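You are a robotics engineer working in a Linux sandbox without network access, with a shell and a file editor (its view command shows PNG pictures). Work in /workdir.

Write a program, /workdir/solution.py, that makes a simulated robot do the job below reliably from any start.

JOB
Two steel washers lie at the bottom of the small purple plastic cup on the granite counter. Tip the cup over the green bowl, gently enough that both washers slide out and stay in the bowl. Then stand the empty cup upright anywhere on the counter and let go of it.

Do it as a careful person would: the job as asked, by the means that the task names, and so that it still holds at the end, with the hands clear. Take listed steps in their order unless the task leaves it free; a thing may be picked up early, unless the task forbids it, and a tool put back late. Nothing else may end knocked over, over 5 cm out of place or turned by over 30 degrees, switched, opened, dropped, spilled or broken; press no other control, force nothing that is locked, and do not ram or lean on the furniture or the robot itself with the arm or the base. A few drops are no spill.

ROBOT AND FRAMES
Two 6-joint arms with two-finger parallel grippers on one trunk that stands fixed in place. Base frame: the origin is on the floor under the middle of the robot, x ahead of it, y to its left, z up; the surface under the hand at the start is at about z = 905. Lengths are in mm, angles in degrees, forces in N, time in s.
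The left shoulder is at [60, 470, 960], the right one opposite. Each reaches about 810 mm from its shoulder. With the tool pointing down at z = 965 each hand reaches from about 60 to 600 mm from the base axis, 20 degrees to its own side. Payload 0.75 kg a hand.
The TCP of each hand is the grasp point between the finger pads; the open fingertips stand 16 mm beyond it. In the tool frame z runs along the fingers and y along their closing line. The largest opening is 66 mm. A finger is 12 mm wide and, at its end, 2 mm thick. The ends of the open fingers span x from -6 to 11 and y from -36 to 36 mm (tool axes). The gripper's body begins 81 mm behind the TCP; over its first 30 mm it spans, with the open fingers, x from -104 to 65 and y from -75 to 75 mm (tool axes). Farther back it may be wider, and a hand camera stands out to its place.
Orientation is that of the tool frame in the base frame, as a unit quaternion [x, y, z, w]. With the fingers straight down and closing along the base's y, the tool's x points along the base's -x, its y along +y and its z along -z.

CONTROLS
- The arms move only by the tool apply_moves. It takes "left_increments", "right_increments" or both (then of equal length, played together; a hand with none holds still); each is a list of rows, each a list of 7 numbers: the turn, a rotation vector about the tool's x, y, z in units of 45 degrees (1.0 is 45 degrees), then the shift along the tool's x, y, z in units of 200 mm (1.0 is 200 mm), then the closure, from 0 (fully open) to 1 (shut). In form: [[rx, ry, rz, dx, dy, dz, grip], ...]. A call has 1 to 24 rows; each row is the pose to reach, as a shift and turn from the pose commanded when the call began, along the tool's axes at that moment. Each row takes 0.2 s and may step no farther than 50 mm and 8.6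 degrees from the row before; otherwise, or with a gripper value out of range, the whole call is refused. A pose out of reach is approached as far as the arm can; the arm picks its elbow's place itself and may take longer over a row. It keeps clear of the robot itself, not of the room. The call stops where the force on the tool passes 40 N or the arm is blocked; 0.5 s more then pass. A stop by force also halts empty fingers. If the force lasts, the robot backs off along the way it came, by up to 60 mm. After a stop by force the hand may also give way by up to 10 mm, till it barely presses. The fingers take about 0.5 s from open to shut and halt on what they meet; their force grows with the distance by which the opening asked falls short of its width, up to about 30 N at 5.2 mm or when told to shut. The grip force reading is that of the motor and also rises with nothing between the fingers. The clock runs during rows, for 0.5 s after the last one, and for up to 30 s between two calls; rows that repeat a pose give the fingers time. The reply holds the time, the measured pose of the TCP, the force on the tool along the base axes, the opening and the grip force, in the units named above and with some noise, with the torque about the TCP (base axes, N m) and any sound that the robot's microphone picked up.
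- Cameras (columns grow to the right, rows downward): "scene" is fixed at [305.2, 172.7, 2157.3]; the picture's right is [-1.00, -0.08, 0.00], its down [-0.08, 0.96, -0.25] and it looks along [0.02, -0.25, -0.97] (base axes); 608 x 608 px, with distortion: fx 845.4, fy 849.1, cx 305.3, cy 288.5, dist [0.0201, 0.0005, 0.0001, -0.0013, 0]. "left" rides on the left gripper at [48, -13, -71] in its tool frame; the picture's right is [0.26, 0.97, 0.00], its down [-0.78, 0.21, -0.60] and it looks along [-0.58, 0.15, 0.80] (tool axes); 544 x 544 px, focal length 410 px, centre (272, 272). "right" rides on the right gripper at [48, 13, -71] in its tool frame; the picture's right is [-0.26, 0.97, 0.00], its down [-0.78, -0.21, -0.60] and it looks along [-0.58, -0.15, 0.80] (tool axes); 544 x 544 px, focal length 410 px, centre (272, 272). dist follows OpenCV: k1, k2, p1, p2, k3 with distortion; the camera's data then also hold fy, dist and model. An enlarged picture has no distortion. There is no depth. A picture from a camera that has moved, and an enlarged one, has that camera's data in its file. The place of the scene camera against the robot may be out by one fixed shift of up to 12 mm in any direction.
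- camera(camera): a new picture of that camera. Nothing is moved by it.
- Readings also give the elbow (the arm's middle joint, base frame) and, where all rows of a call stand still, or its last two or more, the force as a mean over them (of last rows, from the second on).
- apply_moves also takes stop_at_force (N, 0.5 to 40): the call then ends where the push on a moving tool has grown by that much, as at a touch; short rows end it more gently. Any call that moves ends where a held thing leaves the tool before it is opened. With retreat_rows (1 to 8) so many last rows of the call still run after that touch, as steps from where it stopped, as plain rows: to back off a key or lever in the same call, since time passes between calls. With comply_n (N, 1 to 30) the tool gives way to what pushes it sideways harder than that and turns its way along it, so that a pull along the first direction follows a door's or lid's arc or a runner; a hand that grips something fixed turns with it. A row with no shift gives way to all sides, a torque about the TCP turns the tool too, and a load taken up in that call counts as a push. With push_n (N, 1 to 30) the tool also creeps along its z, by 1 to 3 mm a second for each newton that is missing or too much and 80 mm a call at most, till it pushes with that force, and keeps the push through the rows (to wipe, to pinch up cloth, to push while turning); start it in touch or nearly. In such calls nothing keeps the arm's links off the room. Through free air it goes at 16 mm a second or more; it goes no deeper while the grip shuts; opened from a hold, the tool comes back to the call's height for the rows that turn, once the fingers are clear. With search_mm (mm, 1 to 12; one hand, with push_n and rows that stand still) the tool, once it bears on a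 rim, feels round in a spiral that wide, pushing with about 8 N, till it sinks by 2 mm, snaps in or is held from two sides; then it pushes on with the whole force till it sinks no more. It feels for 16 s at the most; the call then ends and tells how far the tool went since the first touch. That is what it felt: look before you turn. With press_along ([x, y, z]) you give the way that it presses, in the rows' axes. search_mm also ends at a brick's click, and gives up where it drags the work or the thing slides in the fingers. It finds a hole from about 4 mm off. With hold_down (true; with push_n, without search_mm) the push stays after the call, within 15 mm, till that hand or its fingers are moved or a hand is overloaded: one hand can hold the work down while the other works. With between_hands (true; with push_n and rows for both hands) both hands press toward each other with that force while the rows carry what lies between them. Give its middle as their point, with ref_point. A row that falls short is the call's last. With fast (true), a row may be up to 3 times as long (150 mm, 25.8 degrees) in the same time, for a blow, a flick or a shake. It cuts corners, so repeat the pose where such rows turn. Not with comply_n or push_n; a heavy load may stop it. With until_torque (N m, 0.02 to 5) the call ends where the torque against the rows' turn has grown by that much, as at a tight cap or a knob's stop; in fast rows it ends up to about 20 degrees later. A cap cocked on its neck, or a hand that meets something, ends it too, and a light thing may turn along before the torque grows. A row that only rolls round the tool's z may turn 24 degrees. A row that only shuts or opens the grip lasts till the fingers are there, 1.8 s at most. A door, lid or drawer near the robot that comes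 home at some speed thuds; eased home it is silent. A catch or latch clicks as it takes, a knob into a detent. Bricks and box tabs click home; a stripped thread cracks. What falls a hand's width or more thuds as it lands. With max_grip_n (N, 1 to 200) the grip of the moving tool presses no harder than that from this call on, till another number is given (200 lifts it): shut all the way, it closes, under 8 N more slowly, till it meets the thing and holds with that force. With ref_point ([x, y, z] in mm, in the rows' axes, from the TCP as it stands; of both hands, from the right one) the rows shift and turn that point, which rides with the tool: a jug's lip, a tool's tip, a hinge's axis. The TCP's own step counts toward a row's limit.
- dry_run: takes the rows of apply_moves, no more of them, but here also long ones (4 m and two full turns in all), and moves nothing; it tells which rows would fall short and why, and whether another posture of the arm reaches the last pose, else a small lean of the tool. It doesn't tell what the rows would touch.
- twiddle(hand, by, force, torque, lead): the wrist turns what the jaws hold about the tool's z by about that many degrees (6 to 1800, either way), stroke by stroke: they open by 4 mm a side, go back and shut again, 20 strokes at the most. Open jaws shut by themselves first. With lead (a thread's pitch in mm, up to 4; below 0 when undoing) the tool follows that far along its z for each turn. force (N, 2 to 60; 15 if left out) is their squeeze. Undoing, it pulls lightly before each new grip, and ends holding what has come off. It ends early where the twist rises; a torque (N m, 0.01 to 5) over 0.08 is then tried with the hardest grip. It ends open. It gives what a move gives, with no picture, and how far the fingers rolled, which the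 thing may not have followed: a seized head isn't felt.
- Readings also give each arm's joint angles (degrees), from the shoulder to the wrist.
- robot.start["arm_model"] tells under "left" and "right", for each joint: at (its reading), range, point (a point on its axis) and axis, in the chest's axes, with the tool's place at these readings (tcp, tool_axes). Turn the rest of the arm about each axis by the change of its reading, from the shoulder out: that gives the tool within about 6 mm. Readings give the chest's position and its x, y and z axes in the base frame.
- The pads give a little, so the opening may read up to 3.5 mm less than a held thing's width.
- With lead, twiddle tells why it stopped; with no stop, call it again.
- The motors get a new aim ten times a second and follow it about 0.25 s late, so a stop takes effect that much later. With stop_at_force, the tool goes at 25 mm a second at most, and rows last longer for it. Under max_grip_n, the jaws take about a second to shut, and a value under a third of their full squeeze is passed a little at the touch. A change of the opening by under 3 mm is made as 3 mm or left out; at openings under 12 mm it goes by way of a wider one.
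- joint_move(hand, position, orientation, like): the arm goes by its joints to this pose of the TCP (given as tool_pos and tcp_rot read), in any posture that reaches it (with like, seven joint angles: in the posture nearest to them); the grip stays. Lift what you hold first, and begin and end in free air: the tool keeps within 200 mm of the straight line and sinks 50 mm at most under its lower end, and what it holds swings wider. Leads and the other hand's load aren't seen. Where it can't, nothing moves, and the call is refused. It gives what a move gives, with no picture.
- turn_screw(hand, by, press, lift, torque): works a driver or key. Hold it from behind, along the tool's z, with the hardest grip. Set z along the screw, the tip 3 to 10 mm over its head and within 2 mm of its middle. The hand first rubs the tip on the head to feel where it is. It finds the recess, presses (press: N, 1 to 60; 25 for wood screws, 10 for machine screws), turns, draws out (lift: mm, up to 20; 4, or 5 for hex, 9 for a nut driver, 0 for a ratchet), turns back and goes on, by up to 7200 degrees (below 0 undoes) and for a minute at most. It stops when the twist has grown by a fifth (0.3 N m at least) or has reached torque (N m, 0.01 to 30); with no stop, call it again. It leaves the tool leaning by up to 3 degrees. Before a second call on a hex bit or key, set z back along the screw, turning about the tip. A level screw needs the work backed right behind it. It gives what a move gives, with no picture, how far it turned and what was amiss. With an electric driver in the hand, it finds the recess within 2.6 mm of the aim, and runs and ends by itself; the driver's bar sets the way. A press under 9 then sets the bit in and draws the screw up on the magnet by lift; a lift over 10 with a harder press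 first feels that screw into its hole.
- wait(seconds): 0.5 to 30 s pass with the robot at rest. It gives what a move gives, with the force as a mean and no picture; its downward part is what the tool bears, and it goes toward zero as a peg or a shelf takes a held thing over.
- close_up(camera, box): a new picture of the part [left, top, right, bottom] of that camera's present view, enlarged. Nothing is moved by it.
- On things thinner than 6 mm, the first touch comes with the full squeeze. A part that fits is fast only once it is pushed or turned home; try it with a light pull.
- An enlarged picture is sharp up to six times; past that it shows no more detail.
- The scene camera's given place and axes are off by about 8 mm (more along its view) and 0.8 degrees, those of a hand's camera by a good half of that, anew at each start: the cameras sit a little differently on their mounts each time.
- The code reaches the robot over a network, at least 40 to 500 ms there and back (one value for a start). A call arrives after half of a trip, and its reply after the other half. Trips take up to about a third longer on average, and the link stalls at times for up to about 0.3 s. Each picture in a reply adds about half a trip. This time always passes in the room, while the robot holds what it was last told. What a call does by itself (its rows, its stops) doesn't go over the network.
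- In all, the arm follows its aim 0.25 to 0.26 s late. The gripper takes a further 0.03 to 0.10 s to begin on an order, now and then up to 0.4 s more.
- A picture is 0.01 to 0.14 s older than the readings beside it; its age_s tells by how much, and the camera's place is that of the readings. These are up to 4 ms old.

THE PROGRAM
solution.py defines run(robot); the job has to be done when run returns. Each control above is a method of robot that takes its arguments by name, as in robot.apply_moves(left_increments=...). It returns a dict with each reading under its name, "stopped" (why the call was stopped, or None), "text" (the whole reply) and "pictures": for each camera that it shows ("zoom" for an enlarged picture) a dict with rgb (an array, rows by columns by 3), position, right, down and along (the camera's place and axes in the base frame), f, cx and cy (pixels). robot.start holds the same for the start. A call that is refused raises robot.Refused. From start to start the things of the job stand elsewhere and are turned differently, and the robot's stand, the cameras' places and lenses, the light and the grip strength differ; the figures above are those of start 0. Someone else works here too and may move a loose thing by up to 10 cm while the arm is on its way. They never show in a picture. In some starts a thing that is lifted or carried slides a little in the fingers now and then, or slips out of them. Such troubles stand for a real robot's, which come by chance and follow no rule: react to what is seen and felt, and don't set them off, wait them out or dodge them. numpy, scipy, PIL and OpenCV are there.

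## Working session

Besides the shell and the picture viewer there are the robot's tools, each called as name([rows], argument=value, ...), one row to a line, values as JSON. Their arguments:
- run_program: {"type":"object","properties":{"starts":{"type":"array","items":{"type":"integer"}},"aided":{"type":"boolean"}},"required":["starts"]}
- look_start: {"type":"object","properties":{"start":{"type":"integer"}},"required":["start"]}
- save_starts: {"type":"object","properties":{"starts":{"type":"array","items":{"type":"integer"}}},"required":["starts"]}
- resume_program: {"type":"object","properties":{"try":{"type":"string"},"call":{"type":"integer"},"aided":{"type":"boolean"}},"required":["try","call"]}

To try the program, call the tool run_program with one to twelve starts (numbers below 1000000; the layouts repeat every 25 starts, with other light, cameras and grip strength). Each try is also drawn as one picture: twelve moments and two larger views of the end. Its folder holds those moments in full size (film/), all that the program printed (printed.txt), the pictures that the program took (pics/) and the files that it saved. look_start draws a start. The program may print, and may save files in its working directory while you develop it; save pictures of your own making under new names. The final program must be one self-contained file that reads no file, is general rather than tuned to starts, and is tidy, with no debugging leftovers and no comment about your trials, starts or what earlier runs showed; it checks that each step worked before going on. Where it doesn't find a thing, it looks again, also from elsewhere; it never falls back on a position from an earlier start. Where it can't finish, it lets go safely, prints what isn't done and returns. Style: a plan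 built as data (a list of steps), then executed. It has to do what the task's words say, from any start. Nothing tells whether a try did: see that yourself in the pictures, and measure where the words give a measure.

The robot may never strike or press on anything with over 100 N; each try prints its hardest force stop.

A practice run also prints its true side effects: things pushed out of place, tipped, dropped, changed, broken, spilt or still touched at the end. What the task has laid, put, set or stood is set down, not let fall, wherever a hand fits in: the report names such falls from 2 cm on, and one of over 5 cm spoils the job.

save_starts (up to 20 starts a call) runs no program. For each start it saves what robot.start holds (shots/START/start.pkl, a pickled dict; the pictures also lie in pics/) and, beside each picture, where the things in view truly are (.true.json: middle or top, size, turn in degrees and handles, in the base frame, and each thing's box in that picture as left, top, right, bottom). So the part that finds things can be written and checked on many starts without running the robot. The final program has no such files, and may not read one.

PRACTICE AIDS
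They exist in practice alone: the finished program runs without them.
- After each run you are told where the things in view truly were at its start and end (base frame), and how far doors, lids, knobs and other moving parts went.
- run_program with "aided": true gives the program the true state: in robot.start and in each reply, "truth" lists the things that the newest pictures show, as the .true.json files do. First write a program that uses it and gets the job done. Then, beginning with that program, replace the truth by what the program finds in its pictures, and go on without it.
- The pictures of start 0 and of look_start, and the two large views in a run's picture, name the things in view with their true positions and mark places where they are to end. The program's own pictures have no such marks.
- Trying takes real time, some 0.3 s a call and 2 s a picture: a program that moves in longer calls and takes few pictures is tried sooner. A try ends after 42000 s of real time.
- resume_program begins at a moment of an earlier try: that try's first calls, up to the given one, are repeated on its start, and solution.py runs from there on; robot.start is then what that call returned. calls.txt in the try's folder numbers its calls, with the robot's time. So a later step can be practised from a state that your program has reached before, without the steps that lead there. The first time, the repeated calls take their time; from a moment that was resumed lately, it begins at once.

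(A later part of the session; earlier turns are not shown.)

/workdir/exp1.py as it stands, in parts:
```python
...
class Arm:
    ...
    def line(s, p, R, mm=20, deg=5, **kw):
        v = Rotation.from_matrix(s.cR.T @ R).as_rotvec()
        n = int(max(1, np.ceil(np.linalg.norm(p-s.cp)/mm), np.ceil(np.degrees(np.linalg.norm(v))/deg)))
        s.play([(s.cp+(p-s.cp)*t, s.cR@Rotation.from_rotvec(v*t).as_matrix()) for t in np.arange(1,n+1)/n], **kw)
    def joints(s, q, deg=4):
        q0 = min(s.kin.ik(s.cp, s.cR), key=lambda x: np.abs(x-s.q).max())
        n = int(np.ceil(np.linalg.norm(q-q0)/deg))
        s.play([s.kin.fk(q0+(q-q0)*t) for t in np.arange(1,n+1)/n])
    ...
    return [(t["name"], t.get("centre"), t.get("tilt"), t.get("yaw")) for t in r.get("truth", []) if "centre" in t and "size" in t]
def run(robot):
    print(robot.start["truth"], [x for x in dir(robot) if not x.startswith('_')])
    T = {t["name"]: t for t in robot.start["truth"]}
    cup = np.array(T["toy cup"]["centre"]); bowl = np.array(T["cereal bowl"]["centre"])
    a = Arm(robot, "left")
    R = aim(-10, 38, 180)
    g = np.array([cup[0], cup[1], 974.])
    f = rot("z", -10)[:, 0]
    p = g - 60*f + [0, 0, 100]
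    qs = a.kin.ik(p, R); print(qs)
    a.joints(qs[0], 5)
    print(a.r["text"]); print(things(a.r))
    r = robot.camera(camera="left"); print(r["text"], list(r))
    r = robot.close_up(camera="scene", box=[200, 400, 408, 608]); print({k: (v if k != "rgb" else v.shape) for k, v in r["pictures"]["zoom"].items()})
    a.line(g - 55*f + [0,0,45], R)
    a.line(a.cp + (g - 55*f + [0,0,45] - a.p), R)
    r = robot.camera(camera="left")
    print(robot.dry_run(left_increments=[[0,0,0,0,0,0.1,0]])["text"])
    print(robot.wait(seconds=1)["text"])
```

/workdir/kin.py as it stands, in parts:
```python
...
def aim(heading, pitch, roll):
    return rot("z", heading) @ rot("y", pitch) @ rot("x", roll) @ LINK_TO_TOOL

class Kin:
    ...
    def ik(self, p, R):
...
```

View /workdir/pics/a.png

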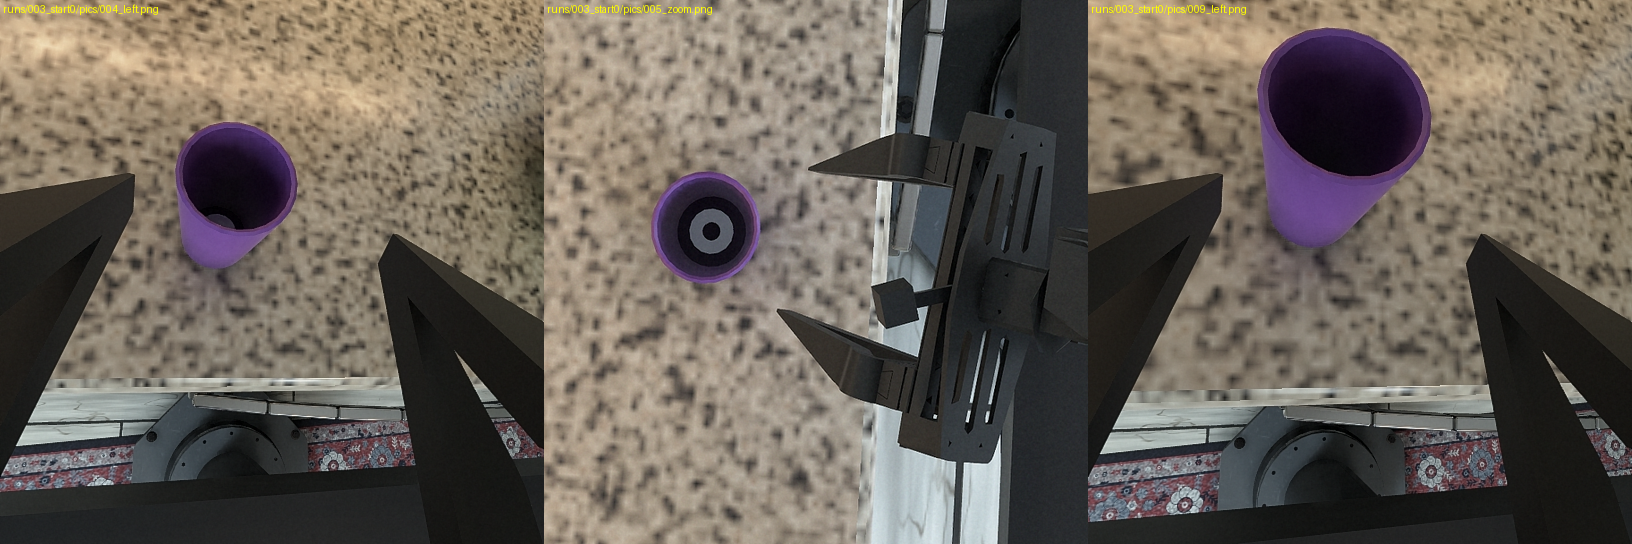

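View /workdir/runs/003_start0/film.png

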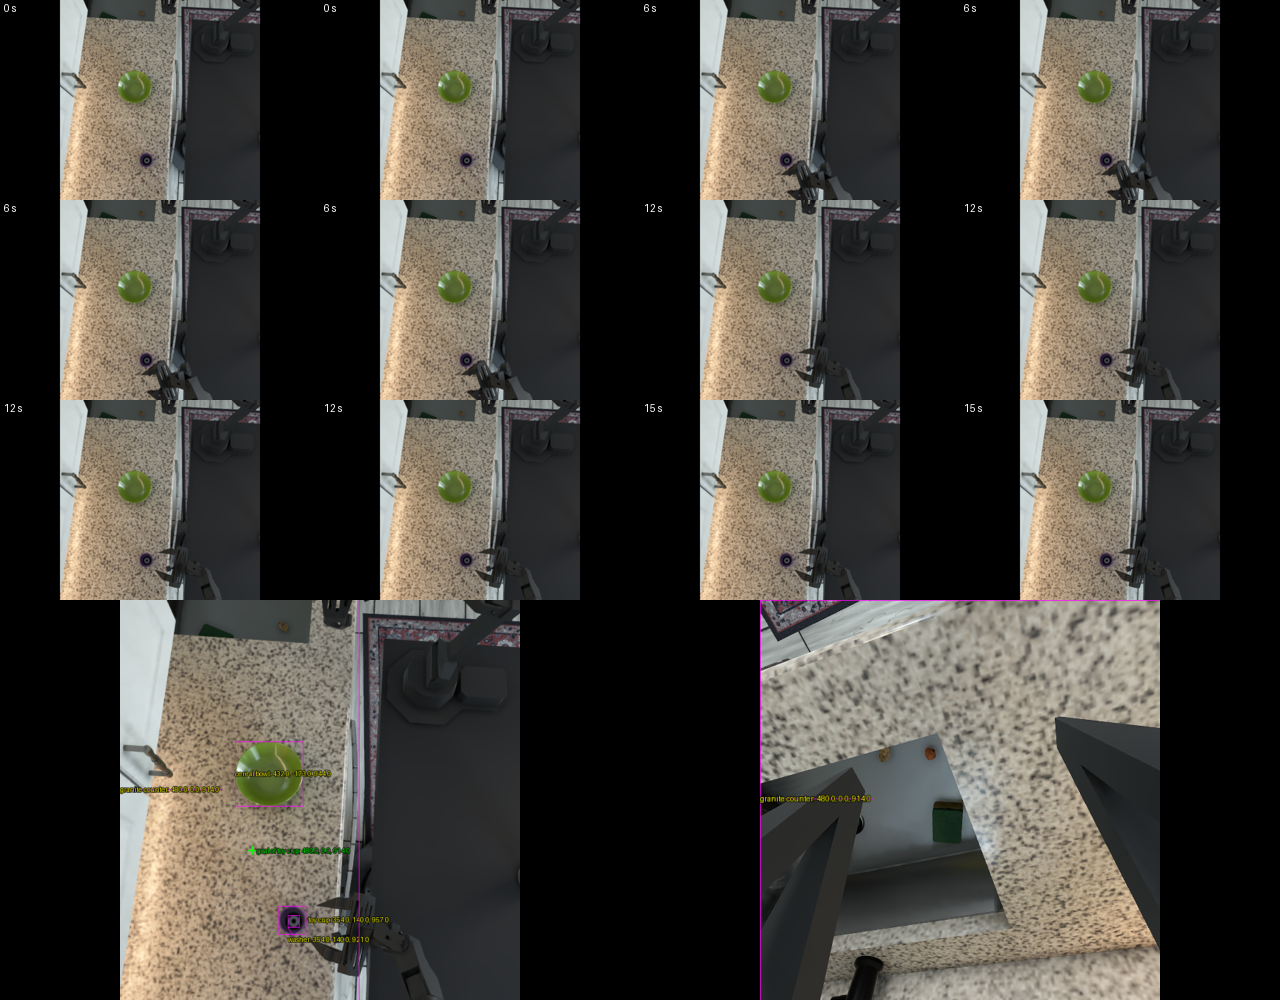

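```bash
cd /workdir && cat > col.py <<'E'
import pickle, json, numpy as np, cv2
for s in range(40):
    d=pickle.load(open(f'shots/{s}/start.pkl','rb'))
    t={x['name']:x for x in json.load(open(f'shots/{s}/pics/000_scene.true.json'))['things']}
    rgb=cv2.GaussianBlur(d['pictures']['scene']['rgb'],(0,0),0.8)
    hsv=cv2.cvtColor(rgb.astype(np.float32)/255,cv2.COLOR_RGB2HSV)
    o=[]
    for n,lo,hi in(('toy cup',240,325),('cereal bowl',55,120)):
        l,tp,r,b=t[n]['box']; m=(hsv[...,0]>lo)&(hsv[...,0]<hi)&(hsv[...,1]>.3)&(hsv[...,2]>.12)
        h=hsv[tp:b,l:r][m[tp:b,l:r]]
        m2=m.copy(); m2[max(0,tp-15):b+15,max(0,l-15):r+15]=0
        n_,_,st,_=cv2.connectedComponentsWithStats(m2.astype(np.uint8))
        o.append((len(h),np.percentile(h[:,0],[3,50,97]).round().tolist(),np.percentile(h[:,1]*100,[3,50]).round().tolist(),int(st[1:,4].max()) if n_>1 else 0))
    print(s,o)
E
python3 col.py; python3 - <<'E'
from PIL import Image
W=Image.new('RGB',(544*3,272*4))
for i in range(24):
    W.paste(Image.open(f'/workdir/shots/{i//2}/pics/000_{"left" if i%2==0 else "right"}.png').resize((272,272)),(272*(i%6),272*(i//6)))
W.save('/workdir/pics/a.png')
E
for i in 0 1 2 3 4; do cat shots/$i/pics/000_left.json; echo; done
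```

```text
0 [(682, [264.0, 273.0, 285.0], [31.0, 38.0], 0), (7500, [65.0, 79.0, 90.0], [34.0, 56.0], 14)]
1 [(438, [292.0, 309.0, 319.0], [31.0, 36.0], 0), (7227, [60.0, 71.0, 76.0], [41.0, 68.0], 0)]
2 [(398, [286.0, 296.0, 314.0], [30.0, 34.0], 0), (6753, [60.0, 74.0, 77.0], [39.0, 62.0], 242)]
3 [(537, [273.0, 283.0, 298.0], [31.0, 35.0], 0), (7949, [64.0, 77.0, 82.0], [35.0, 61.0], 0)]
4 [(591, [278.0, 290.0, 302.0], [31.0, 39.0], 0), (8736, [65.0, 75.0, 79.0], [37.0, 65.0], 16)]
5 [(519, [273.0, 285.0, 308.0], [30.0, 39.0], 0), (8820, [64.0, 76.0, 85.0], [37.0, 65.0], 11)]
6 [(904, [279.0, 285.0, 312.0], [33.0, 47.0], 0), (1734, [57.0, 73.0, 80.0], [32.0, 52.0], 132)]
7 [(645, [277.0, 287.0, 313.0], [31.0, 36.0], 0), (6507, [63.0, 78.0, 83.0], [36.0, 55.0], 0)]
8 [(584, [277.0, 286.0, 301.0], [31.0, 37.0], 0), (8936, [64.0, 76.0, 80.0], [37.0, 67.0], 0)]
9 [(504, [274.0, 284.0, 300.0], [30.0, 35.0], 0), (7724, [67.0, 80.0, 85.0], [36.0, 59.0], 0)]
10 [(906, [275.0, 281.0, 302.0], [31.0, 43.0], 0), (7668, [65.0, 74.0, 82.0], [36.0, 59.0], 5)]
11 [(629, [270.0, 279.0, 298.0], [31.0, 44.0], 0), (6136, [61.0, 73.0, 81.0], [37.0, 60.0], 7)]
12 [(619, [279.0, 285.0, 313.0], [31.0, 46.0], 0), (3180, [61.0, 76.0, 80.0], [33.0, 55.0], 0)]
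13 [(894, [274.0, 281.0, 296.0], [31.0, 42.0], 0), (8278, [62.0, 75.0, 82.0], [37.0, 59.0], 19)]
14 [(461, [291.0, 303.0, 321.0], [30.0, 35.0], 0), (8429, [60.0, 71.0, 74.0], [41.0, 62.0], 0)]
15 [(447, [288.0, 300.0, 317.0], [30.0, 33.0], 0), (9924, [63.0, 75.0, 78.0], [38.0, 66.0], 0)]
16 [(946, [281.0, 291.0, 321.0], [33.0, 44.0], 0), (3830, [59.0, 72.0, 77.0], [37.0, 58.0], 1)]
17 [(971, [271.0, 281.0, 317.0], [32.0, 44.0], 0), (3260, [72.0, 85.0, 92.0], [32.0, 48.0], 0)]
18 [(418, [303.0, 313.0, 323.0], [31.0, 35.0], 0), (7758, [59.0, 71.0, 74.0], [41.0, 62.0], 0)]
19 [(640, [279.0, 297.0, 318.0], [31.0, 44.0], 0), (9084, [62.0, 74.0, 80.0], [41.0, 64.0], 0)]
20 [(566, [282.0, 290.0, 308.0], [31.0, 38.0], 0), (6594, [61.0, 75.0, 78.0], [34.0, 58.0], 0)]
21 [(945, [283.0, 289.0, 318.0], [35.0, 46.0], 0), (2745, [58.0, 72.0, 78.0], [37.0, 53.0], 46)]
22 [(408, [282.0, 291.0, 313.0], [30.0, 33.0], 0), (8673, [62.0, 75.0, 79.0], [38.0, 62.0], 0)]
23 [(667, [256.0, 272.0, 285.0], [32.0, 42.0], 3), (8071, [65.0, 79.0, 89.0], [34.0, 58.0], 0)]
24 [(535, [280.0, 290.0, 304.0], [31.0, 36.0], 0), (7855, [61.0, 72.0, 77.0], [39.0, 65.0], 0)]
25 [(574, [284.0, 295.0, 313.0], [30.0, 35.0], 0), (7612, [60.0, 71.0, 77.0], [39.0, 63.0], 477)]
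26 [(689, [274.0, 284.0, 295.0], [31.0, 43.0], 0), (9503, [64.0, 76.0, 80.0], [38.0, 65.0], 0)]
27 [(900, [285.0, 295.0, 322.0], [34.0, 43.0], 0), (4909, [60.0, 76.0, 81.0], [35.0, 57.0], 75)]
28 [(847, [282.0, 292.0, 314.0], [31.0, 41.0], 0), (7505, [60.0, 73.0, 79.0], [36.0, 61.0], 34)]
29 [(653, [260.0, 270.0, 286.0], [31.0, 38.0], 0), (8774, [66.0, 78.0, 85.0], [35.0, 59.0], 14)]
30 [(676, [282.0, 297.0, 316.0], [30.0, 35.0], 0), (8953, [62.0, 75.0, 79.0], [38.0, 61.0], 0)]
31 [(517, [260.0, 270.0, 281.0], [31.0, 41.0], 0), (7012, [67.0, 79.0, 89.0], [34.0, 60.0], 19)]
32 [(731, [282.0, 294.0, 317.0], [31.0, 42.0], 0), (8694, [63.0, 75.0, 78.0], [39.0, 60.0], 0)]
33 [(607, [266.0, 275.0, 288.0], [31.0, 38.0], 0), (8851, [69.0, 80.0, 86.0], [36.0, 65.0], 1)]
34 [(477, [292.0, 305.0, 324.0], [32.0, 41.0], 0), (2458, [58.0, 72.0, 75.0], [36.0, 58.0], 0)]
35 [(978, [274.0, 282.0, 309.0], [31.0, 43.0], 0), (7409, [62.0, 74.0, 80.0], [38.0, 58.0], 0)]
36 [(703, [277.0, 282.0, 305.0], [31.0, 42.0], 0), (6678, [60.0, 69.0, 81.0], [38.0, 57.0], 1)]
37 [(662, [286.0, 300.0, 321.0], [30.0, 41.0], 0), (8340, [63.0, 76.0, 79.0], [39.0, 65.0], 79)]
38 [(816, [285.0, 294.0, 319.0], [34.0, 45.0], 0), (3293, [58.0, 70.0, 78.0], [38.0, 57.0], 38)]
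39 [(562, [276.0, 282.0, 294.0], [31.0, 45.0], 0), (6009, [66.0, 76.0, 82.0], [34.0, 60.0], 28)]
{"position": [252.6, 456.6, 1229.8], "right": [-0.2579, 0.9662, 0.004], "down": [0.78, 0.2057, 0.591], "along": [0.5702, 0.1555, -0.8067], "f": 409.5, "cx": 272.0, "cy": 272.0, "age_s": 0.02}
{"position": [252.8, 456.9, 1229.6], "right": [-0.2575, 0.9663, 0.003], "down": [0.7793, 0.2058, 0.5919], "along": [0.5713, 0.1547, -0.8059], "f": 409.5, "cx": 272.0, "cy": 272.0, "age_s": 0.047}
{"position": [252.9, 458.3, 1229.5], "right": [-0.2538, 0.9672, 0.0026], "down": [0.7812, 0.2034, 0.5903], "along": [0.5704, 0.1519, -0.8073], "f": 409.5, "cx": 272.0, "cy": 272.0, "age_s": 0.113}
{"position": [252.8, 457.7, 1229.5], "right": [-0.2535, 0.9673, 0.0015], "down": [0.7809, 0.2038, 0.5905], "along": [0.5708, 0.1508, -0.807], "f": 409.5, "cx": 272.0, "cy": 272.0, "age_s": 0.043}
{"position": [252.8, 457.1, 1229.7], "right": [-0.2569, 0.9664, -0.0013], "down": [0.7786, 0.2078, 0.5921], "along": [0.5725, 0.1511, -0.8059], "f": 409.5, "cx": 272.0, "cy": 272.0, "age_s": 0.087}
```

View /workdir/pics/a.png

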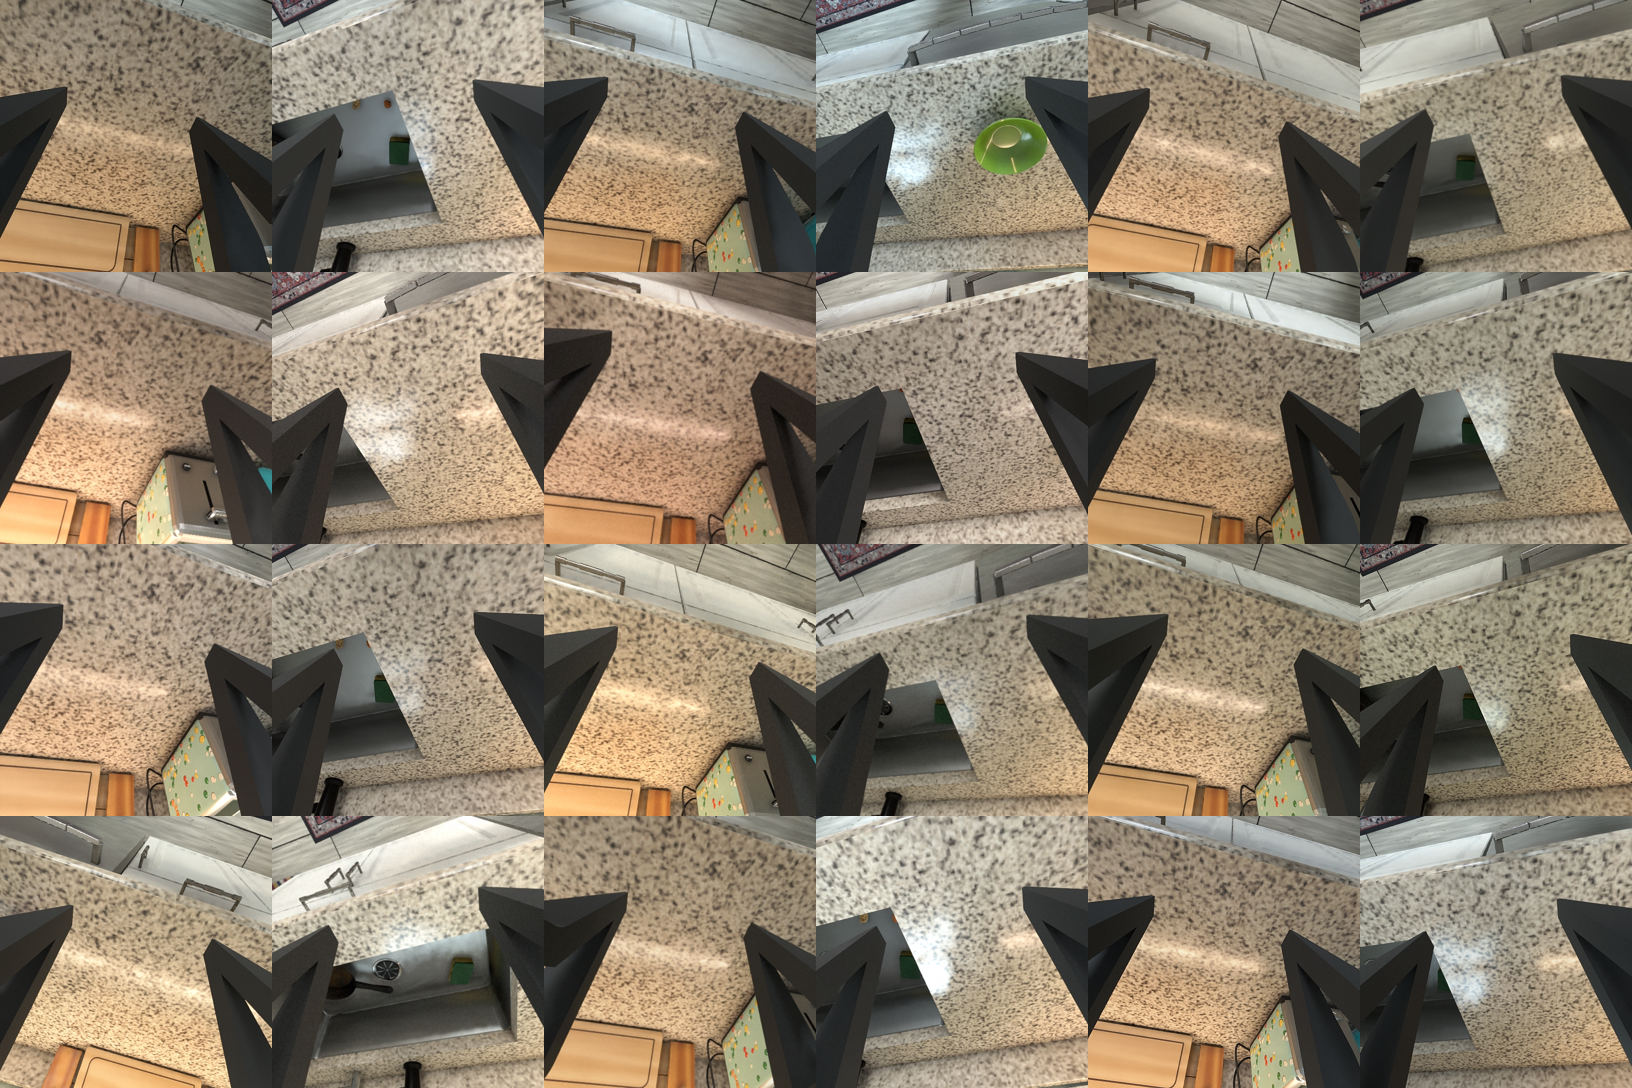

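```bash
cd /workdir && cat > vis.py <<'E'
import cv2
import numpy as np
from scipy.ndimage import map_coordinates
from scipy.optimize import least_squares
from scipy.spatial.transform import Rotation

UP = np.array([0.0, 0.0, 1.0])
COUNTER_Z = 914.0
CUP = ((0.0, 19.0), (85.0, 25.0))
BOWL = ((0.0, 35.0), (30.0, 62.0), (60.0, 75.0))

def unit(v):
    return v / np.linalg.norm(v, axis=-1, keepdims=True)

class View:
    def __init__(self, picture):
        self.rgb = np.asarray(picture["rgb"], np.uint8)
        self.position = np.array(picture["position"], float)
        self.axes = np.array([picture["right"], picture["down"], picture["along"]], float).T
        self.focal = np.array([picture["f"], picture.get("fy", picture["f"])], float)
        self.centre = np.array([picture["cx"], picture["cy"]], float) - 0.5
        if picture.get("dist") is not None:
            lens = np.array([[self.focal[0], 0, self.centre[0]], [0, self.focal[1], self.centre[1]], [0, 0, 1]])
            self.rgb = cv2.undistort(self.rgb, lens, np.array(picture["dist"], float))
    def project(self, points):
        local = (points - self.position) @ self.axes
        return local[..., :2] / np.maximum(local[..., 2:], 5.0) * self.focal + self.centre
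    def ray(self, pixel):
        return self.axes @ np.append((pixel - self.centre) / self.focal, 1.0)
    def at_height(self, pixel, z):
        ray = self.ray(pixel)
        return self.position + ray * (z - self.position[2]) / ray[2]

def channels(view):
    return cv2.split(cv2.GaussianBlur(view.rgb.astype(np.float32), (0, 0), 1.0))

def purple(view):
    r, g, b = channels(view)
    level = np.maximum(r, b) + 15
    return (b - g > 0.13 * level) & (r - g > 0.08 * level) & (b > 0.75 * r)

def green(view):
    r, g, b = channels(view)
    return (g - b > 0.3 * (g + 15)) & (g > 1.02 * r) & (r > b)

def rings(shape, foot, axis, n=48):
    side = unit(np.cross(axis, np.eye(3)[np.argmin(np.abs(axis))]))
    angles = np.linspace(0, 2 * np.pi, n, endpoint=False)[:, None]
    circle = np.cos(angles) * side + np.sin(angles) * np.cross(axis, side)
    return np.vstack([foot + h * axis + r * circle for h, r in shape])

def outside(points, cloud):
    corners = cloud[cv2.convexHull(cloud.astype(np.float32), returnPoints=False)[:, 0]]
    edges = np.roll(corners, -1, axis=0) - corners
    normals = unit(np.c_[edges[:, 1], -edges[:, 0]])
    return (points @ normals.T - np.sum(corners * normals, axis=1)).max(axis=-1)

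def blobs(mask, gap, least):
    mask = cv2.morphologyEx(mask.astype(np.uint8), cv2.MORPH_OPEN, np.ones((3, 3), np.uint8))
    count, labels = cv2.connectedComponents(cv2.dilate(mask, np.ones((gap, gap), np.uint8)))
    areas = np.bincount(labels[mask > 0], minlength=count)
    for label in np.argsort(-areas)[:3]:
        if areas[label] < least: return
        contours, _ = cv2.findContours(mask * (labels == label), cv2.RETR_EXTERNAL, cv2.CHAIN_APPROX_NONE)
        edge = np.vstack(contours)[:, 0].astype(float)
        keep = (outside(edge, edge) > -2.0) & np.all((edge > 2) & (edge < np.array(mask.shape[::-1]) - 3), axis=1)
        if keep.sum() > 20:
            yield edge[keep][::1 + keep.sum() // 250]

def tool_view(r, pic, side):
    v = View(pic)
    p = np.array(r[side + "_tool_pos"]); R = Rotation.from_quat(r[side + "_tcp_rot"]).as_matrix()
    v.position = R.T @ (v.position - p); v.axes = R.T @ v.axes
    return v
E
cat > fing.py <<'E'
import pickle
from vis import *
from scipy.optimize import minimize
V=[]
for s in range(40):
    d=pickle.load(open(f'shots/{s}/start.pkl','rb'))
    for side in('left','right'):
        v=tool_view(d,d['pictures'][side],side); V.append(v)
        g=v.rgb.astype(np.float32).mean(2)
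        v.g=np.clip(g,55,110)
        v.g1=cv2.GaussianBlur(v.g,(0,0),1.5); v.g4=cv2.GaussianBlur(v.g,(0,0),4)
    print({k:d['pictures']['scene'].get(k) for k in('model','dist')}, list(d['pictures']['left'])) if s<8 else 0
print(V[0].position,V[0].axes,V[1].position)
def corners(P):
    xa,xb,sl,sx,sy,th,yl=P
    return np.array([[xb-sl*40,33+yl*40,-24],[xb,33,16],[xa,33,16],[xa,33+th,16],[xa+sx*25,33+th+sy*25,-9]])
# initial guess from one picture
v=V[0]
def res(z):
    C=corners([*z[:5],2,0]); o=[]
    for sg,(L,B,A,T) in((-1,[(0,475),(134,209),(134,175),(0,196)]),(1,[(430,544),(379,263),(393,234),(544,343)])):
        u=v.project(C*[1,sg,1]-z[5:8])
        cr=lambda a,b:a[0]*b[1]-a[1]*b[0]
        o+=[*(u[1]-B),*(u[2]-A),cr(unit(u[0]-u[1]),L-u[1]),cr(unit(u[4]-u[3]),T-u[3])]
    return np.r_[o,z[5:8]*.1]
s=least_squares(res,[5,-5,.3,.3,.3,0,0,0]); print(s.x.round(2),s.fun.round(1))
P=np.r_[s.x[:5],2,0]
def score(v,img,P,offs,gap):
    C=corners(P); tot=0
    for sg in(-1,1):
        c=C*[1,sg,1]
        for i,n in((0,24),(1,10),(3,16)):
            t=(np.arange(n)[:,None]+.5)/n
            u=v.project(c[i]+(c[i+1]-c[i])*t-offs[:,None])
            e=unit(u[:,-1:]-u[:,:1]); nn=sg*np.stack([e[...,1],-e[...,0]],-1)*gap
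            f=lambda w:map_coordinates(img,[w[...,1],w[...,0]],order=1,mode='nearest')
            tot=tot+(f(u+nn)-f(u-nn)).sum(1)
    return tot/100
def cal(v,P,o=None):
    st=[(1.5,8,v.g4,6),(.5,4,v.g1,3),(.15,3,v.g1,2)]
    if o is None:o=np.zeros(3)
    else: st=st[1:]
    for step,n,img,gap in st:
        G=o+np.mgrid[-n:n+1,-n:n+1,-n:n+1].reshape(3,-1).T*step@v.axes.T
        sc=score(v,img,P,G,gap); o=G[sc.argmax()]
    return o,sc.max()
O=[cal(v,P) for v in V]
for it in range(3):
    r=minimize(lambda z:-sum(score(v,v.g1,P+z*[1,1,.03,.03,.03,1,.03],o[None],2)[0] for v,(o,_) in zip(V,O))/80,np.zeros(7),method='Powell',options=dict(xtol=.02,ftol=1e-4))
    P=P+r.x*[1,1,.03,.03,.03,1,.03]; O=[cal(v,P,o) for v,(o,_) in zip(V,O)]
    A=np.array([o for o,_ in O]); print(P.round(3),r.fun,A[::2].mean(0).round(1),A[1::2].mean(0).round(1),A.std(0).round(1),np.abs(A).max(0).round(1))
print(corners(P).round(1),np.round([s for _,s in O]))
ims=[]
for v,(o,_) in list(zip(V,O))[:20:1][8:20]:
    im=v.rgb.copy()
    for sg in(-1,1): cv2.polylines(im,[(v.project(corners(P)*[1,sg,1]-o)*16).astype(np.int32)],False,(255,0,0),1,cv2.LINE_AA,4)
    ims.append(cv2.resize(im,(380,380),interpolation=cv2.INTER_AREA))
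cv2.imwrite('pics/a.png',np.vstack([np.hstack(ims[i:i+4]) for i in(0,4,8)])[...,::-1])
E
time python3 fing.py
```

```text
{'model': 'radial', 'dist': array([ 0.0201,  0.0005,  0.0001, -0.0013,  0.    ])} ['position', 'right', 'down', 'along', 'f', 'cx', 'cy', 'age_s', 'rgb']
{'model': 'radial', 'dist': array([ 0.0201,  0.0005,  0.0001, -0.0013,  0.    ])} ['position', 'right', 'down', 'along', 'f', 'cx', 'cy', 'age_s', 'rgb']
{'model': 'radial', 'dist': array([ 0.0201,  0.0005,  0.0001, -0.0013,  0.    ])} ['position', 'right', 'down', 'along', 'f', 'cx', 'cy', 'age_s', 'rgb']
{'model': 'radial', 'dist': array([ 0.0201,  0.0005,  0.0001, -0.0013,  0.    ])} ['position', 'right', 'down', 'along', 'f', 'cx', 'cy', 'age_s', 'rgb']
{'model': 'radial', 'dist': array([ 0.0201,  0.0005,  0.0001, -0.0013,  0.    ])} ['position', 'right', 'down', 'along', 'f', 'cx', 'cy', 'age_s', 'rgb']
{'model': 'radial', 'dist': array([ 0.0201,  0.0005,  0.0001, -0.0013,  0.    ])} ['position', 'right', 'down', 'along', 'f', 'cx', 'cy', 'age_s', 'rgb']
{'model': 'radial', 'dist': array([ 0.0201,  0.0005,  0.0001, -0.0013,  0.    ])} ['position', 'right', 'down', 'along', 'f', 'cx', 'cy', 'age_s', 'rgb']
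{'model': 'radial', 'dist': array([ 0.0201,  0.0005,  0.0001, -0.0013,  0.    ])} ['position', 'right', 'down', 'along', 'f', 'cx', 'cy', 'age_s', 'rgb']
[ 48.15377741 -12.96160762 -71.13860028] [[ 2.55980658e-01 -7.76852251e-01 -5.75339059e-01]
 [ 9.66718406e-01  2.05329407e-01  1.52744189e-01]
 [-5.25439620e-04 -5.95259527e-01  8.03571627e-01]] [ 48.60806584  12.69341613 -69.61316774]
[ 2.35 -6.93  0.16  0.    0.76  0.    1.67 -3.88] [-4.2 -1.4 -2.  -1.6  4.  -0.  -2.3  0.1 -1.9  0.9  2.5 -0.   0.   0.2
 -0.4]
[ 1.82  -7.569  0.218  0.219  0.36   1.916  0.038] -27.101706 [-6.2 -0.7 -1.4] [-6.2  1.2 -2.6] [3.8 2.8 4.7] [15.1  7.4 14.7]
[ 1.815 -7.762  0.288  0.225  0.372  1.655  0.067] -31.813925 [-6.3 -0.8 -0.9] [-6.3  1.3 -2.3] [3.8 2.8 4.7] [15.1  7.4 13.8]
[ 1.774 -7.851  0.318  0.226  0.376  1.806  0.08 ] -33.217934 [-6.4 -0.8 -0.7] [-6.4  1.3 -2.2] [3.8 2.9 4.7] [15.2  7.4 13.4]
[[-20.6  36.2 -24. ]
 [ -7.9  33.   16. ]
 [  1.8  33.   16. ]
 [  1.8  34.8  16. ]
 [  7.4  44.2  -9. ]] [36. 27. 36. 38. 39. 34. 38. 36. 30. 30. 40. 33. 37. 30. 35. 32. 39. 28.
 38. 26. 40. 24. 37. 34. 42. 27. 40. 30. 36. 30. 37. 29. 34. 26. 37. 30.
 37. 30. 41. 31. 40. 30. 40. 26. 39. 30. 33. 31. 35. 35. 39. 21. 37. 28.
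 33. 31. 36. 30. 34. 27. 37. 31. 37. 26. 40. 34. 35. 31. 42. 26. 39. 33.
 38. 22. 39. 27. 40. 24. 38. 36.]
real	0m42.348s
user	0m41.306s
sys	0m0.873s
```

View /workdir/pics/a.png

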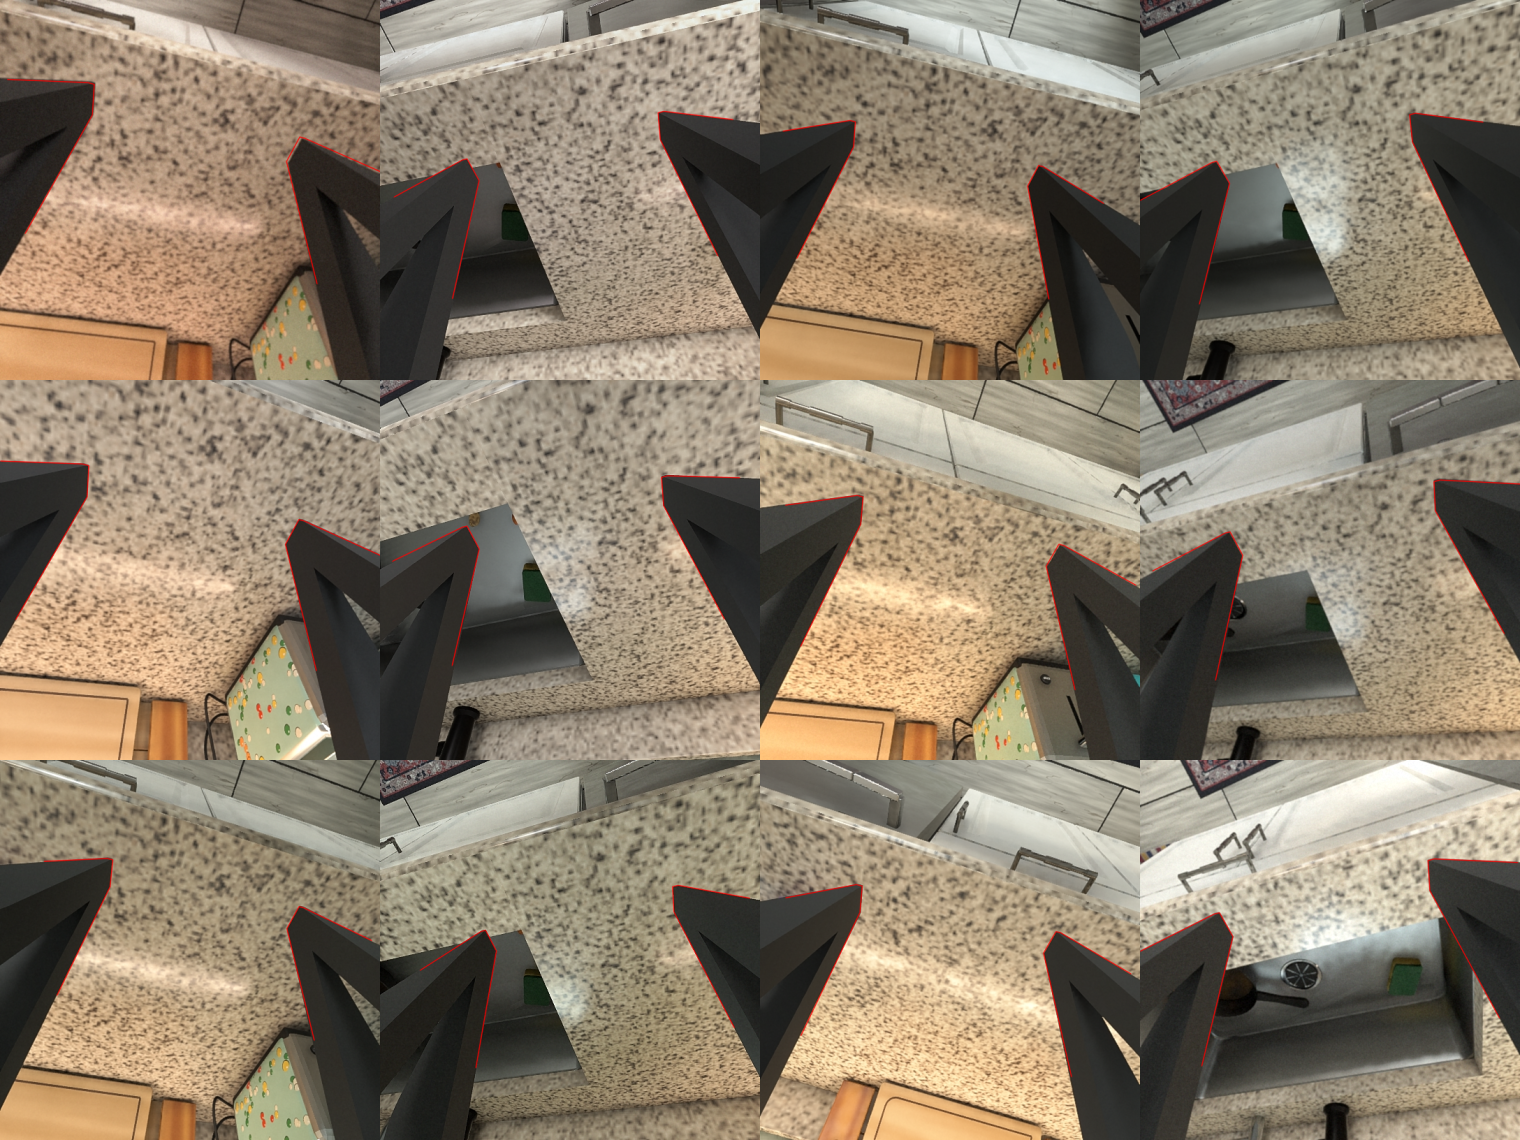

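```bash
cd /workdir && cat > shp.py <<'E'
import pickle, json
from vis import *
from PIL import Image
def load(f):
    p=json.load(open(f+'.json')); p['rgb']=np.array(Image.open(f+'.png').convert('RGB')); return View(p)
v=load('runs/003_start0/pics/005_zoom'); e=next(blobs(purple(v),5,100))
s=least_squares(lambda z:outside(e,v.project(rings([(0,19),(85,z[2])],np.r_[z[:2],914],UP))),[354,140,25]); print(s.x,s.fun.std())
ims=[]
for f in('004','009'):
    v=load(f'runs/003_start0/pics/{f}_left'); e=next(blobs(purple(v),5,100))
    for rb in(17,18,19,20,21):
        m=lambda z:v.project(rings([(-85,rb),(0,25)],z[:3],unit(np.r_[z[3:5]/57,1])))
        s=least_squares(lambda z:outside(e,m(z)),[354,140,999,0,0]); print(rb,s.x.round(1),s.fun.std().round(3))
    im=v.rgb.copy(); im[purple(v)]//=2
    for p in e: cv2.circle(im,tuple(p.astype(int)),1,(0,255,0))
    ims.append(im)
cv2.imwrite('pics/a.png',np.hstack(ims)[...,::-1])
for s_ in range(40):
    d=pickle.load(open(f'shots/{s_}/start.pkl','rb')); v=View(d['pictures']['scene'])
    t={x['name']:np.array(x.get('centre',0)) for x in json.load(open(f'shots/{s_}/pics/000_scene.true.json'))['things']}
    e=next(blobs(purple(v),5,100))
    a=least_squares(lambda z:np.r_[outside(e,v.project(rings([(0,z[3]),(85,z[2])],np.r_[z[:2],914],UP))),.01*(z[3]-19)],[*t['toy cup'][:2],25,19],loss='soft_l1')
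    e=next(blobs(green(v),5,100))
    f=lambda z:outside(e,v.project(rings([(0,30),(60,z[2])],np.r_[z[:2],914],UP)))
    b=least_squares(f,[*t['cereal bowl'][:2],75],loss='cauchy')
    ec,eb=a.x[:2]-t['toy cup'][:2],b.x[:2]-t['cereal bowl'][:2]
    print(s_,ec.round(1),a.x[2:].round(1),(eb-ec).round(1),b.x[2].round(1),round(float(np.degrees(np.arccos(-v.axes[2,2])))))
E
python3 shp.py
```

```text
[364.96302906 147.56494217  27.84009422] 0.405943786037296
17 [ 350.4  151.5 1007.     0.    -3.4] 0.774
18 [ 3.5060e+02  1.5140e+02  1.0064e+03 -8.0000e-01 -3.1000e+00] 0.57
19 [ 350.8  151.4 1005.9   -1.6   -2.7] 0.41
20 [ 351.   151.4 1005.3   -2.4   -2.4] 0.365
21 [ 351.2  151.4 1004.8   -3.2   -2.1] 0.47
17 [ 3.507e+02  1.489e+02  1.002e+03 -5.000e-01 -3.400e+00] 1.135
18 [ 350.9  148.9 1001.6   -1.3   -3.1] 0.826
19 [ 351.1  148.9 1001.1   -2.1   -2.7] 0.573
20 [ 351.3  148.9 1000.6   -3.    -2.4] 0.476
21 [ 351.5  148.9 1000.2   -3.8   -2. ] 0.613
0 [10.6  7.6] [27.5 19. ] [4.5 2.8] 74.1 15
1 [-15.4 -23.6] [26. 19.] [-2.4  0.7] 72.9 13
2 [13.1  1.5] [26.3 18.9] [-0.5  1.4] 73.7 4
3 [2.  1.7] [26.5 19. ] [1.3 2.3] 73.5 12
4 [11.3  3.3] [26.7 19. ] [-5.6  4.8] 73.0 12
5 [ 4.9 -6.8] [26.8 19. ] [-2.3  2.1] 74.3 1
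6 [-24.5  -5.8] [25.1 18.8] [-2.9  0.7] 70.5 54
7 [-6.2 -5.9] [26.7  9.1] [1.  0.8] 73.7 18
8 [ -3.8 -14.5] [13.4 29.1] [  4.  -11.9] 74.5 8
9 [13.4  4.3] [16.2 28.4] [14.2  4. ] 73.8 16
10 [-5.9 -7.8] [26.  20.3] [-3.4  2.4] 73.7 16
11 [-13.3   4.6] [26.4 19.9] [-2.9  2.8] 72.6 18
12 [5.7 7.4] [25.7 19.8] [-3.   5.3] 73.2 29
13 [16.5  3.4] [27.1 20.4] [-1.2 -1.4] 75.1 18
14 [-10.4  -3.3] [26.3 19. ] [-1.   1.7] 72.6 5
15 [ 3.1 -9.8] [26.6 19. ] [ 0.7 -2. ] 74.9 8
16 [ 2.4 -2. ] [25.6 18.6] [0.2 5. ] 72.0 38
17 [ 0.9 -5.2] [26.3 19. ] [-0.1  4.5] 72.8 42
18 [ 2.4 14.7] [25.4 19. ] [-2.   7.5] 71.0 11
19 [ 2.8 -9.6] [10.6 28.7] [  2.7 -12. ] 73.1 17
20 [-19.2   0.6] [26.4 15.4] [-3.6  5.1] 72.3 13
21 [11.2 13.1] [24.9 18. ] [-3.2 -6.9] 74.2 59
22 [-10.9 -22. ] [25.9 19. ] [-0.4  1.9] 73.2 11
23 [ -2.7 -10.9] [27.6 19. ] [-2.7 -1.8] 74.6 9
24 [1.  8.4] [26.8 19. ] [1.  1.2] 73.7 7
25 [ -0.9 -16.6] [26.3 19. ] [-1.7  4.8] 72.9 13
26 [6.3 9.8] [26.7 16.5] [-0.   1.4] 73.6 16
27 [  0.  -13.6] [23.7 18.5] [1.  4.1] 71.9 46
28 [-7.7  1.6] [26.1 20.5] [-1.7  1.2] 73.8 22
29 [-6.1 -1.2] [27.2 19. ] [-0.6  2. ] 73.9 6
30 [ 9.6 -9.2] [26.6 16.4] [ 0.1 -0.7] 74.4 18
31 [10.4 26.3] [27.3 19. ] [2.5 2.8] 74.6 6
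32 [-3.4  5.2] [26.6 14.5] [1.7 1.3] 73.7 21
33 [11.2 -5.7] [26.4 20.4] [-4.3  5.2] 73.8 4
34 [12.8 -0.6] [24.6 17.6] [0.1 0.4] 73.2 34
35 [ 7.1 -2.4] [25.5 19.6] [-5.   3.3] 73.2 18
36 [16.7  6.6] [26.4 20. ] [-1.8  3.5] 72.4 20
37 [5.  0.7] [25.3 17.7] [-1.2  3.9] 73.1 16
38 [20.  11.1] [24.9 18.6] [-0.9 -4.8] 72.6 54
39 [ -1.5 -12.5] [26.5 21.8] [-1.5  1.9] 73.9 14
```

View /workdir/pics/a.png

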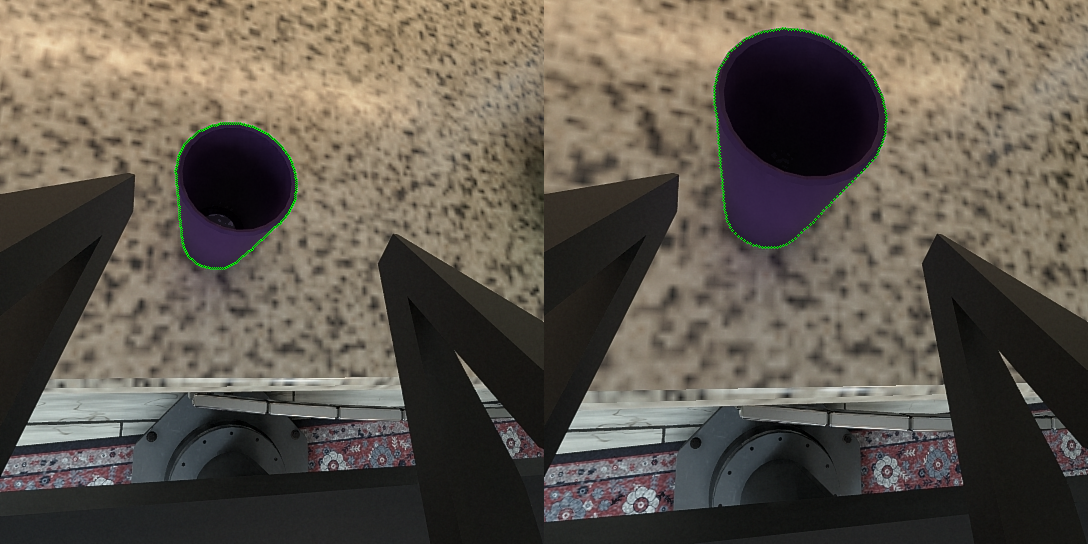

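```bash
cd /workdir && python3 - <<'E'
s=open('exp1.py').read()
s=s[:s.index('def run(')]+'''
def run(robot):
    a = Arm(robot, "left")
    p = np.array([500., 60, 1100])
    sc = robot.start["pictures"]["scene"]; out=[]
    def shot():
        c = a.p - 90*a.R[:,2] - sc["position"]
        u = sc["cx"]+sc["f"]*(c@sc["right"])/(c@sc["along"]); v = sc["cy"]+sc["f"]*(c@sc["down"])/(c@sc["along"])
        r = robot.close_up(camera="scene", box=[int(u-120),int(v-120),int(u+120),int(v+120)])
        out.append((a.r, r["pictures"]["zoom"]))
    qs = a.kin.ik(p, aim(-80,0,180)); print(qs)
    a.joints(qs[0], 5); shot()
    d = -1 if a.q[6]*a.kin.sign>0 else 1
    a.line(p, aim(-80,0,180+90*d)); shot()
    a.line(p, aim(-80,0,180+180*d)); shot()
    pickle.dump(out, open("body.pkl","wb"))
'''
open('solution.py','w').write(open('kin.py').read()+s)
E
```

```text
(no output)
```

run_program(starts=[5])

```text
start 5: the program ran to its end; ended at 18 s after 7 calls; force stops 0; side effects: none; picture: runs/004_start5/film.png
truly, at the start (base frame, mm): toy cup middle [545.0, 90.0, 957.0], turned -90.0 degrees; cereal bowl middle [483.0, -58.0, 944.0], turned 9.0 degrees; washer middle [545.0, 90.0, 921.0], turned -90.0 degrees; granite counter top [530.0, -50.0, 914.0], turned -90.0 degrees
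truly, at the end (base frame, mm): toy cup middle [545.0, 90.0, 957.0], turned -90.0 degrees; cereal bowl middle [483.0, -58.0, 944.0], turned 9.0 degrees; washer middle [545.0, 90.0, 921.0], turned -90.0 degrees; granite counter top [530.0, -50.0, 914.0], turned -90.0 degrees; narrow cabinet drawer middle [531.0, 337.0, 775.0], slid to 0.0 (shut 0.0, open 400.0)
truly, parts that move: narrow cabinet drawer slides from 0 (shut) to 400 (open) mm: 0 at the start, 0 to 0 on the way, 0 at the end
[array([ 27.75866894,  24.44813705,   0.        ,  86.74505627,
       105.64709586,  55.18733838,  63.86660753]), array([  27.75866894,   24.44813705,    0.        ,   86.74505627,
        -74.35290414,  -55.18733838, -116.13339247])]
t 5.5 cmd [ 465.3  103.  1126.1] err [ 0.6  2.  -4.5] rot [ 0.9 -0.2 -0.2] q [22.7 17.1  0.  87.5 86.5 64.8 52.8] F [-14.7, 6.6, -2.6] w 65.9 0.1 None []
t 7.5 cmd [ 500.   60. 1100.] err [-0.4  1.6 -4. ] rot [ 1.  -0.4 -0.1] q [ 27.6  24.3   0.   87.1 104.8  55.2  63.6] F [-13.2, 7.7, -0.1] w 65.9 0.2 None []
t 12.7 cmd [ 500.   60. 1100.] err [-0.1  0.3 -4.3] rot [ 0.7  0.7 -0.1] q [ 27.7  24.6   0.   86.8 104.9  55.1 -25.3] F [-10.5, 5.1, -0.3] w 65.9 0.0 None []
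t 17.6 cmd [ 500.   60. 1100.] err [-0.1  0.1 -4.7] rot [ 0.9  0.5 -0.1] q [  27.7   24.7    0.    86.7  104.6   55.1 -115.3] F [-10.1, 5.7, -0.6] w 65.9 0.1 None []
```

```bash
cd /workdir && cat > body.py <<'E'
import pickle
from vis import *
out=pickle.load(open('runs/004_start5/body.pkl','rb'))
B=[(3,35,10,8),(-2,42,-22,18),(-8,46,-58,28),(0,55,-92,26),(0,20,-92,26),(54,14,-79,14),(-92,10,-110,24),(-55,0,-120,22),(0,0,-135,35),(0,0,-200,40)]
ims=[]
for r,pic in out:
    v=tool_view(r,pic,'left'); im=(255*(v.rgb/255.)**.55).astype(np.uint8)
    print(v.position.round())
    for x,y,z,rad in B:
        for sg in(1,-1):
            c=np.array([x,sg*y,z]); u=v.project(c)
            cv2.circle(im,tuple(u.astype(int)),int(rad*v.focal[0]/np.linalg.norm(c-v.position)),(255,0,0),1,cv2.LINE_AA)
    ims.append(im)
cv2.imwrite('pics/a.png',np.hstack(ims)[...,::-1])
E
python3 body.py
```

```text
[1067.   35.  -70.]
[   56. -1066.   -70.]
[-1067.   -52.   -73.]
```

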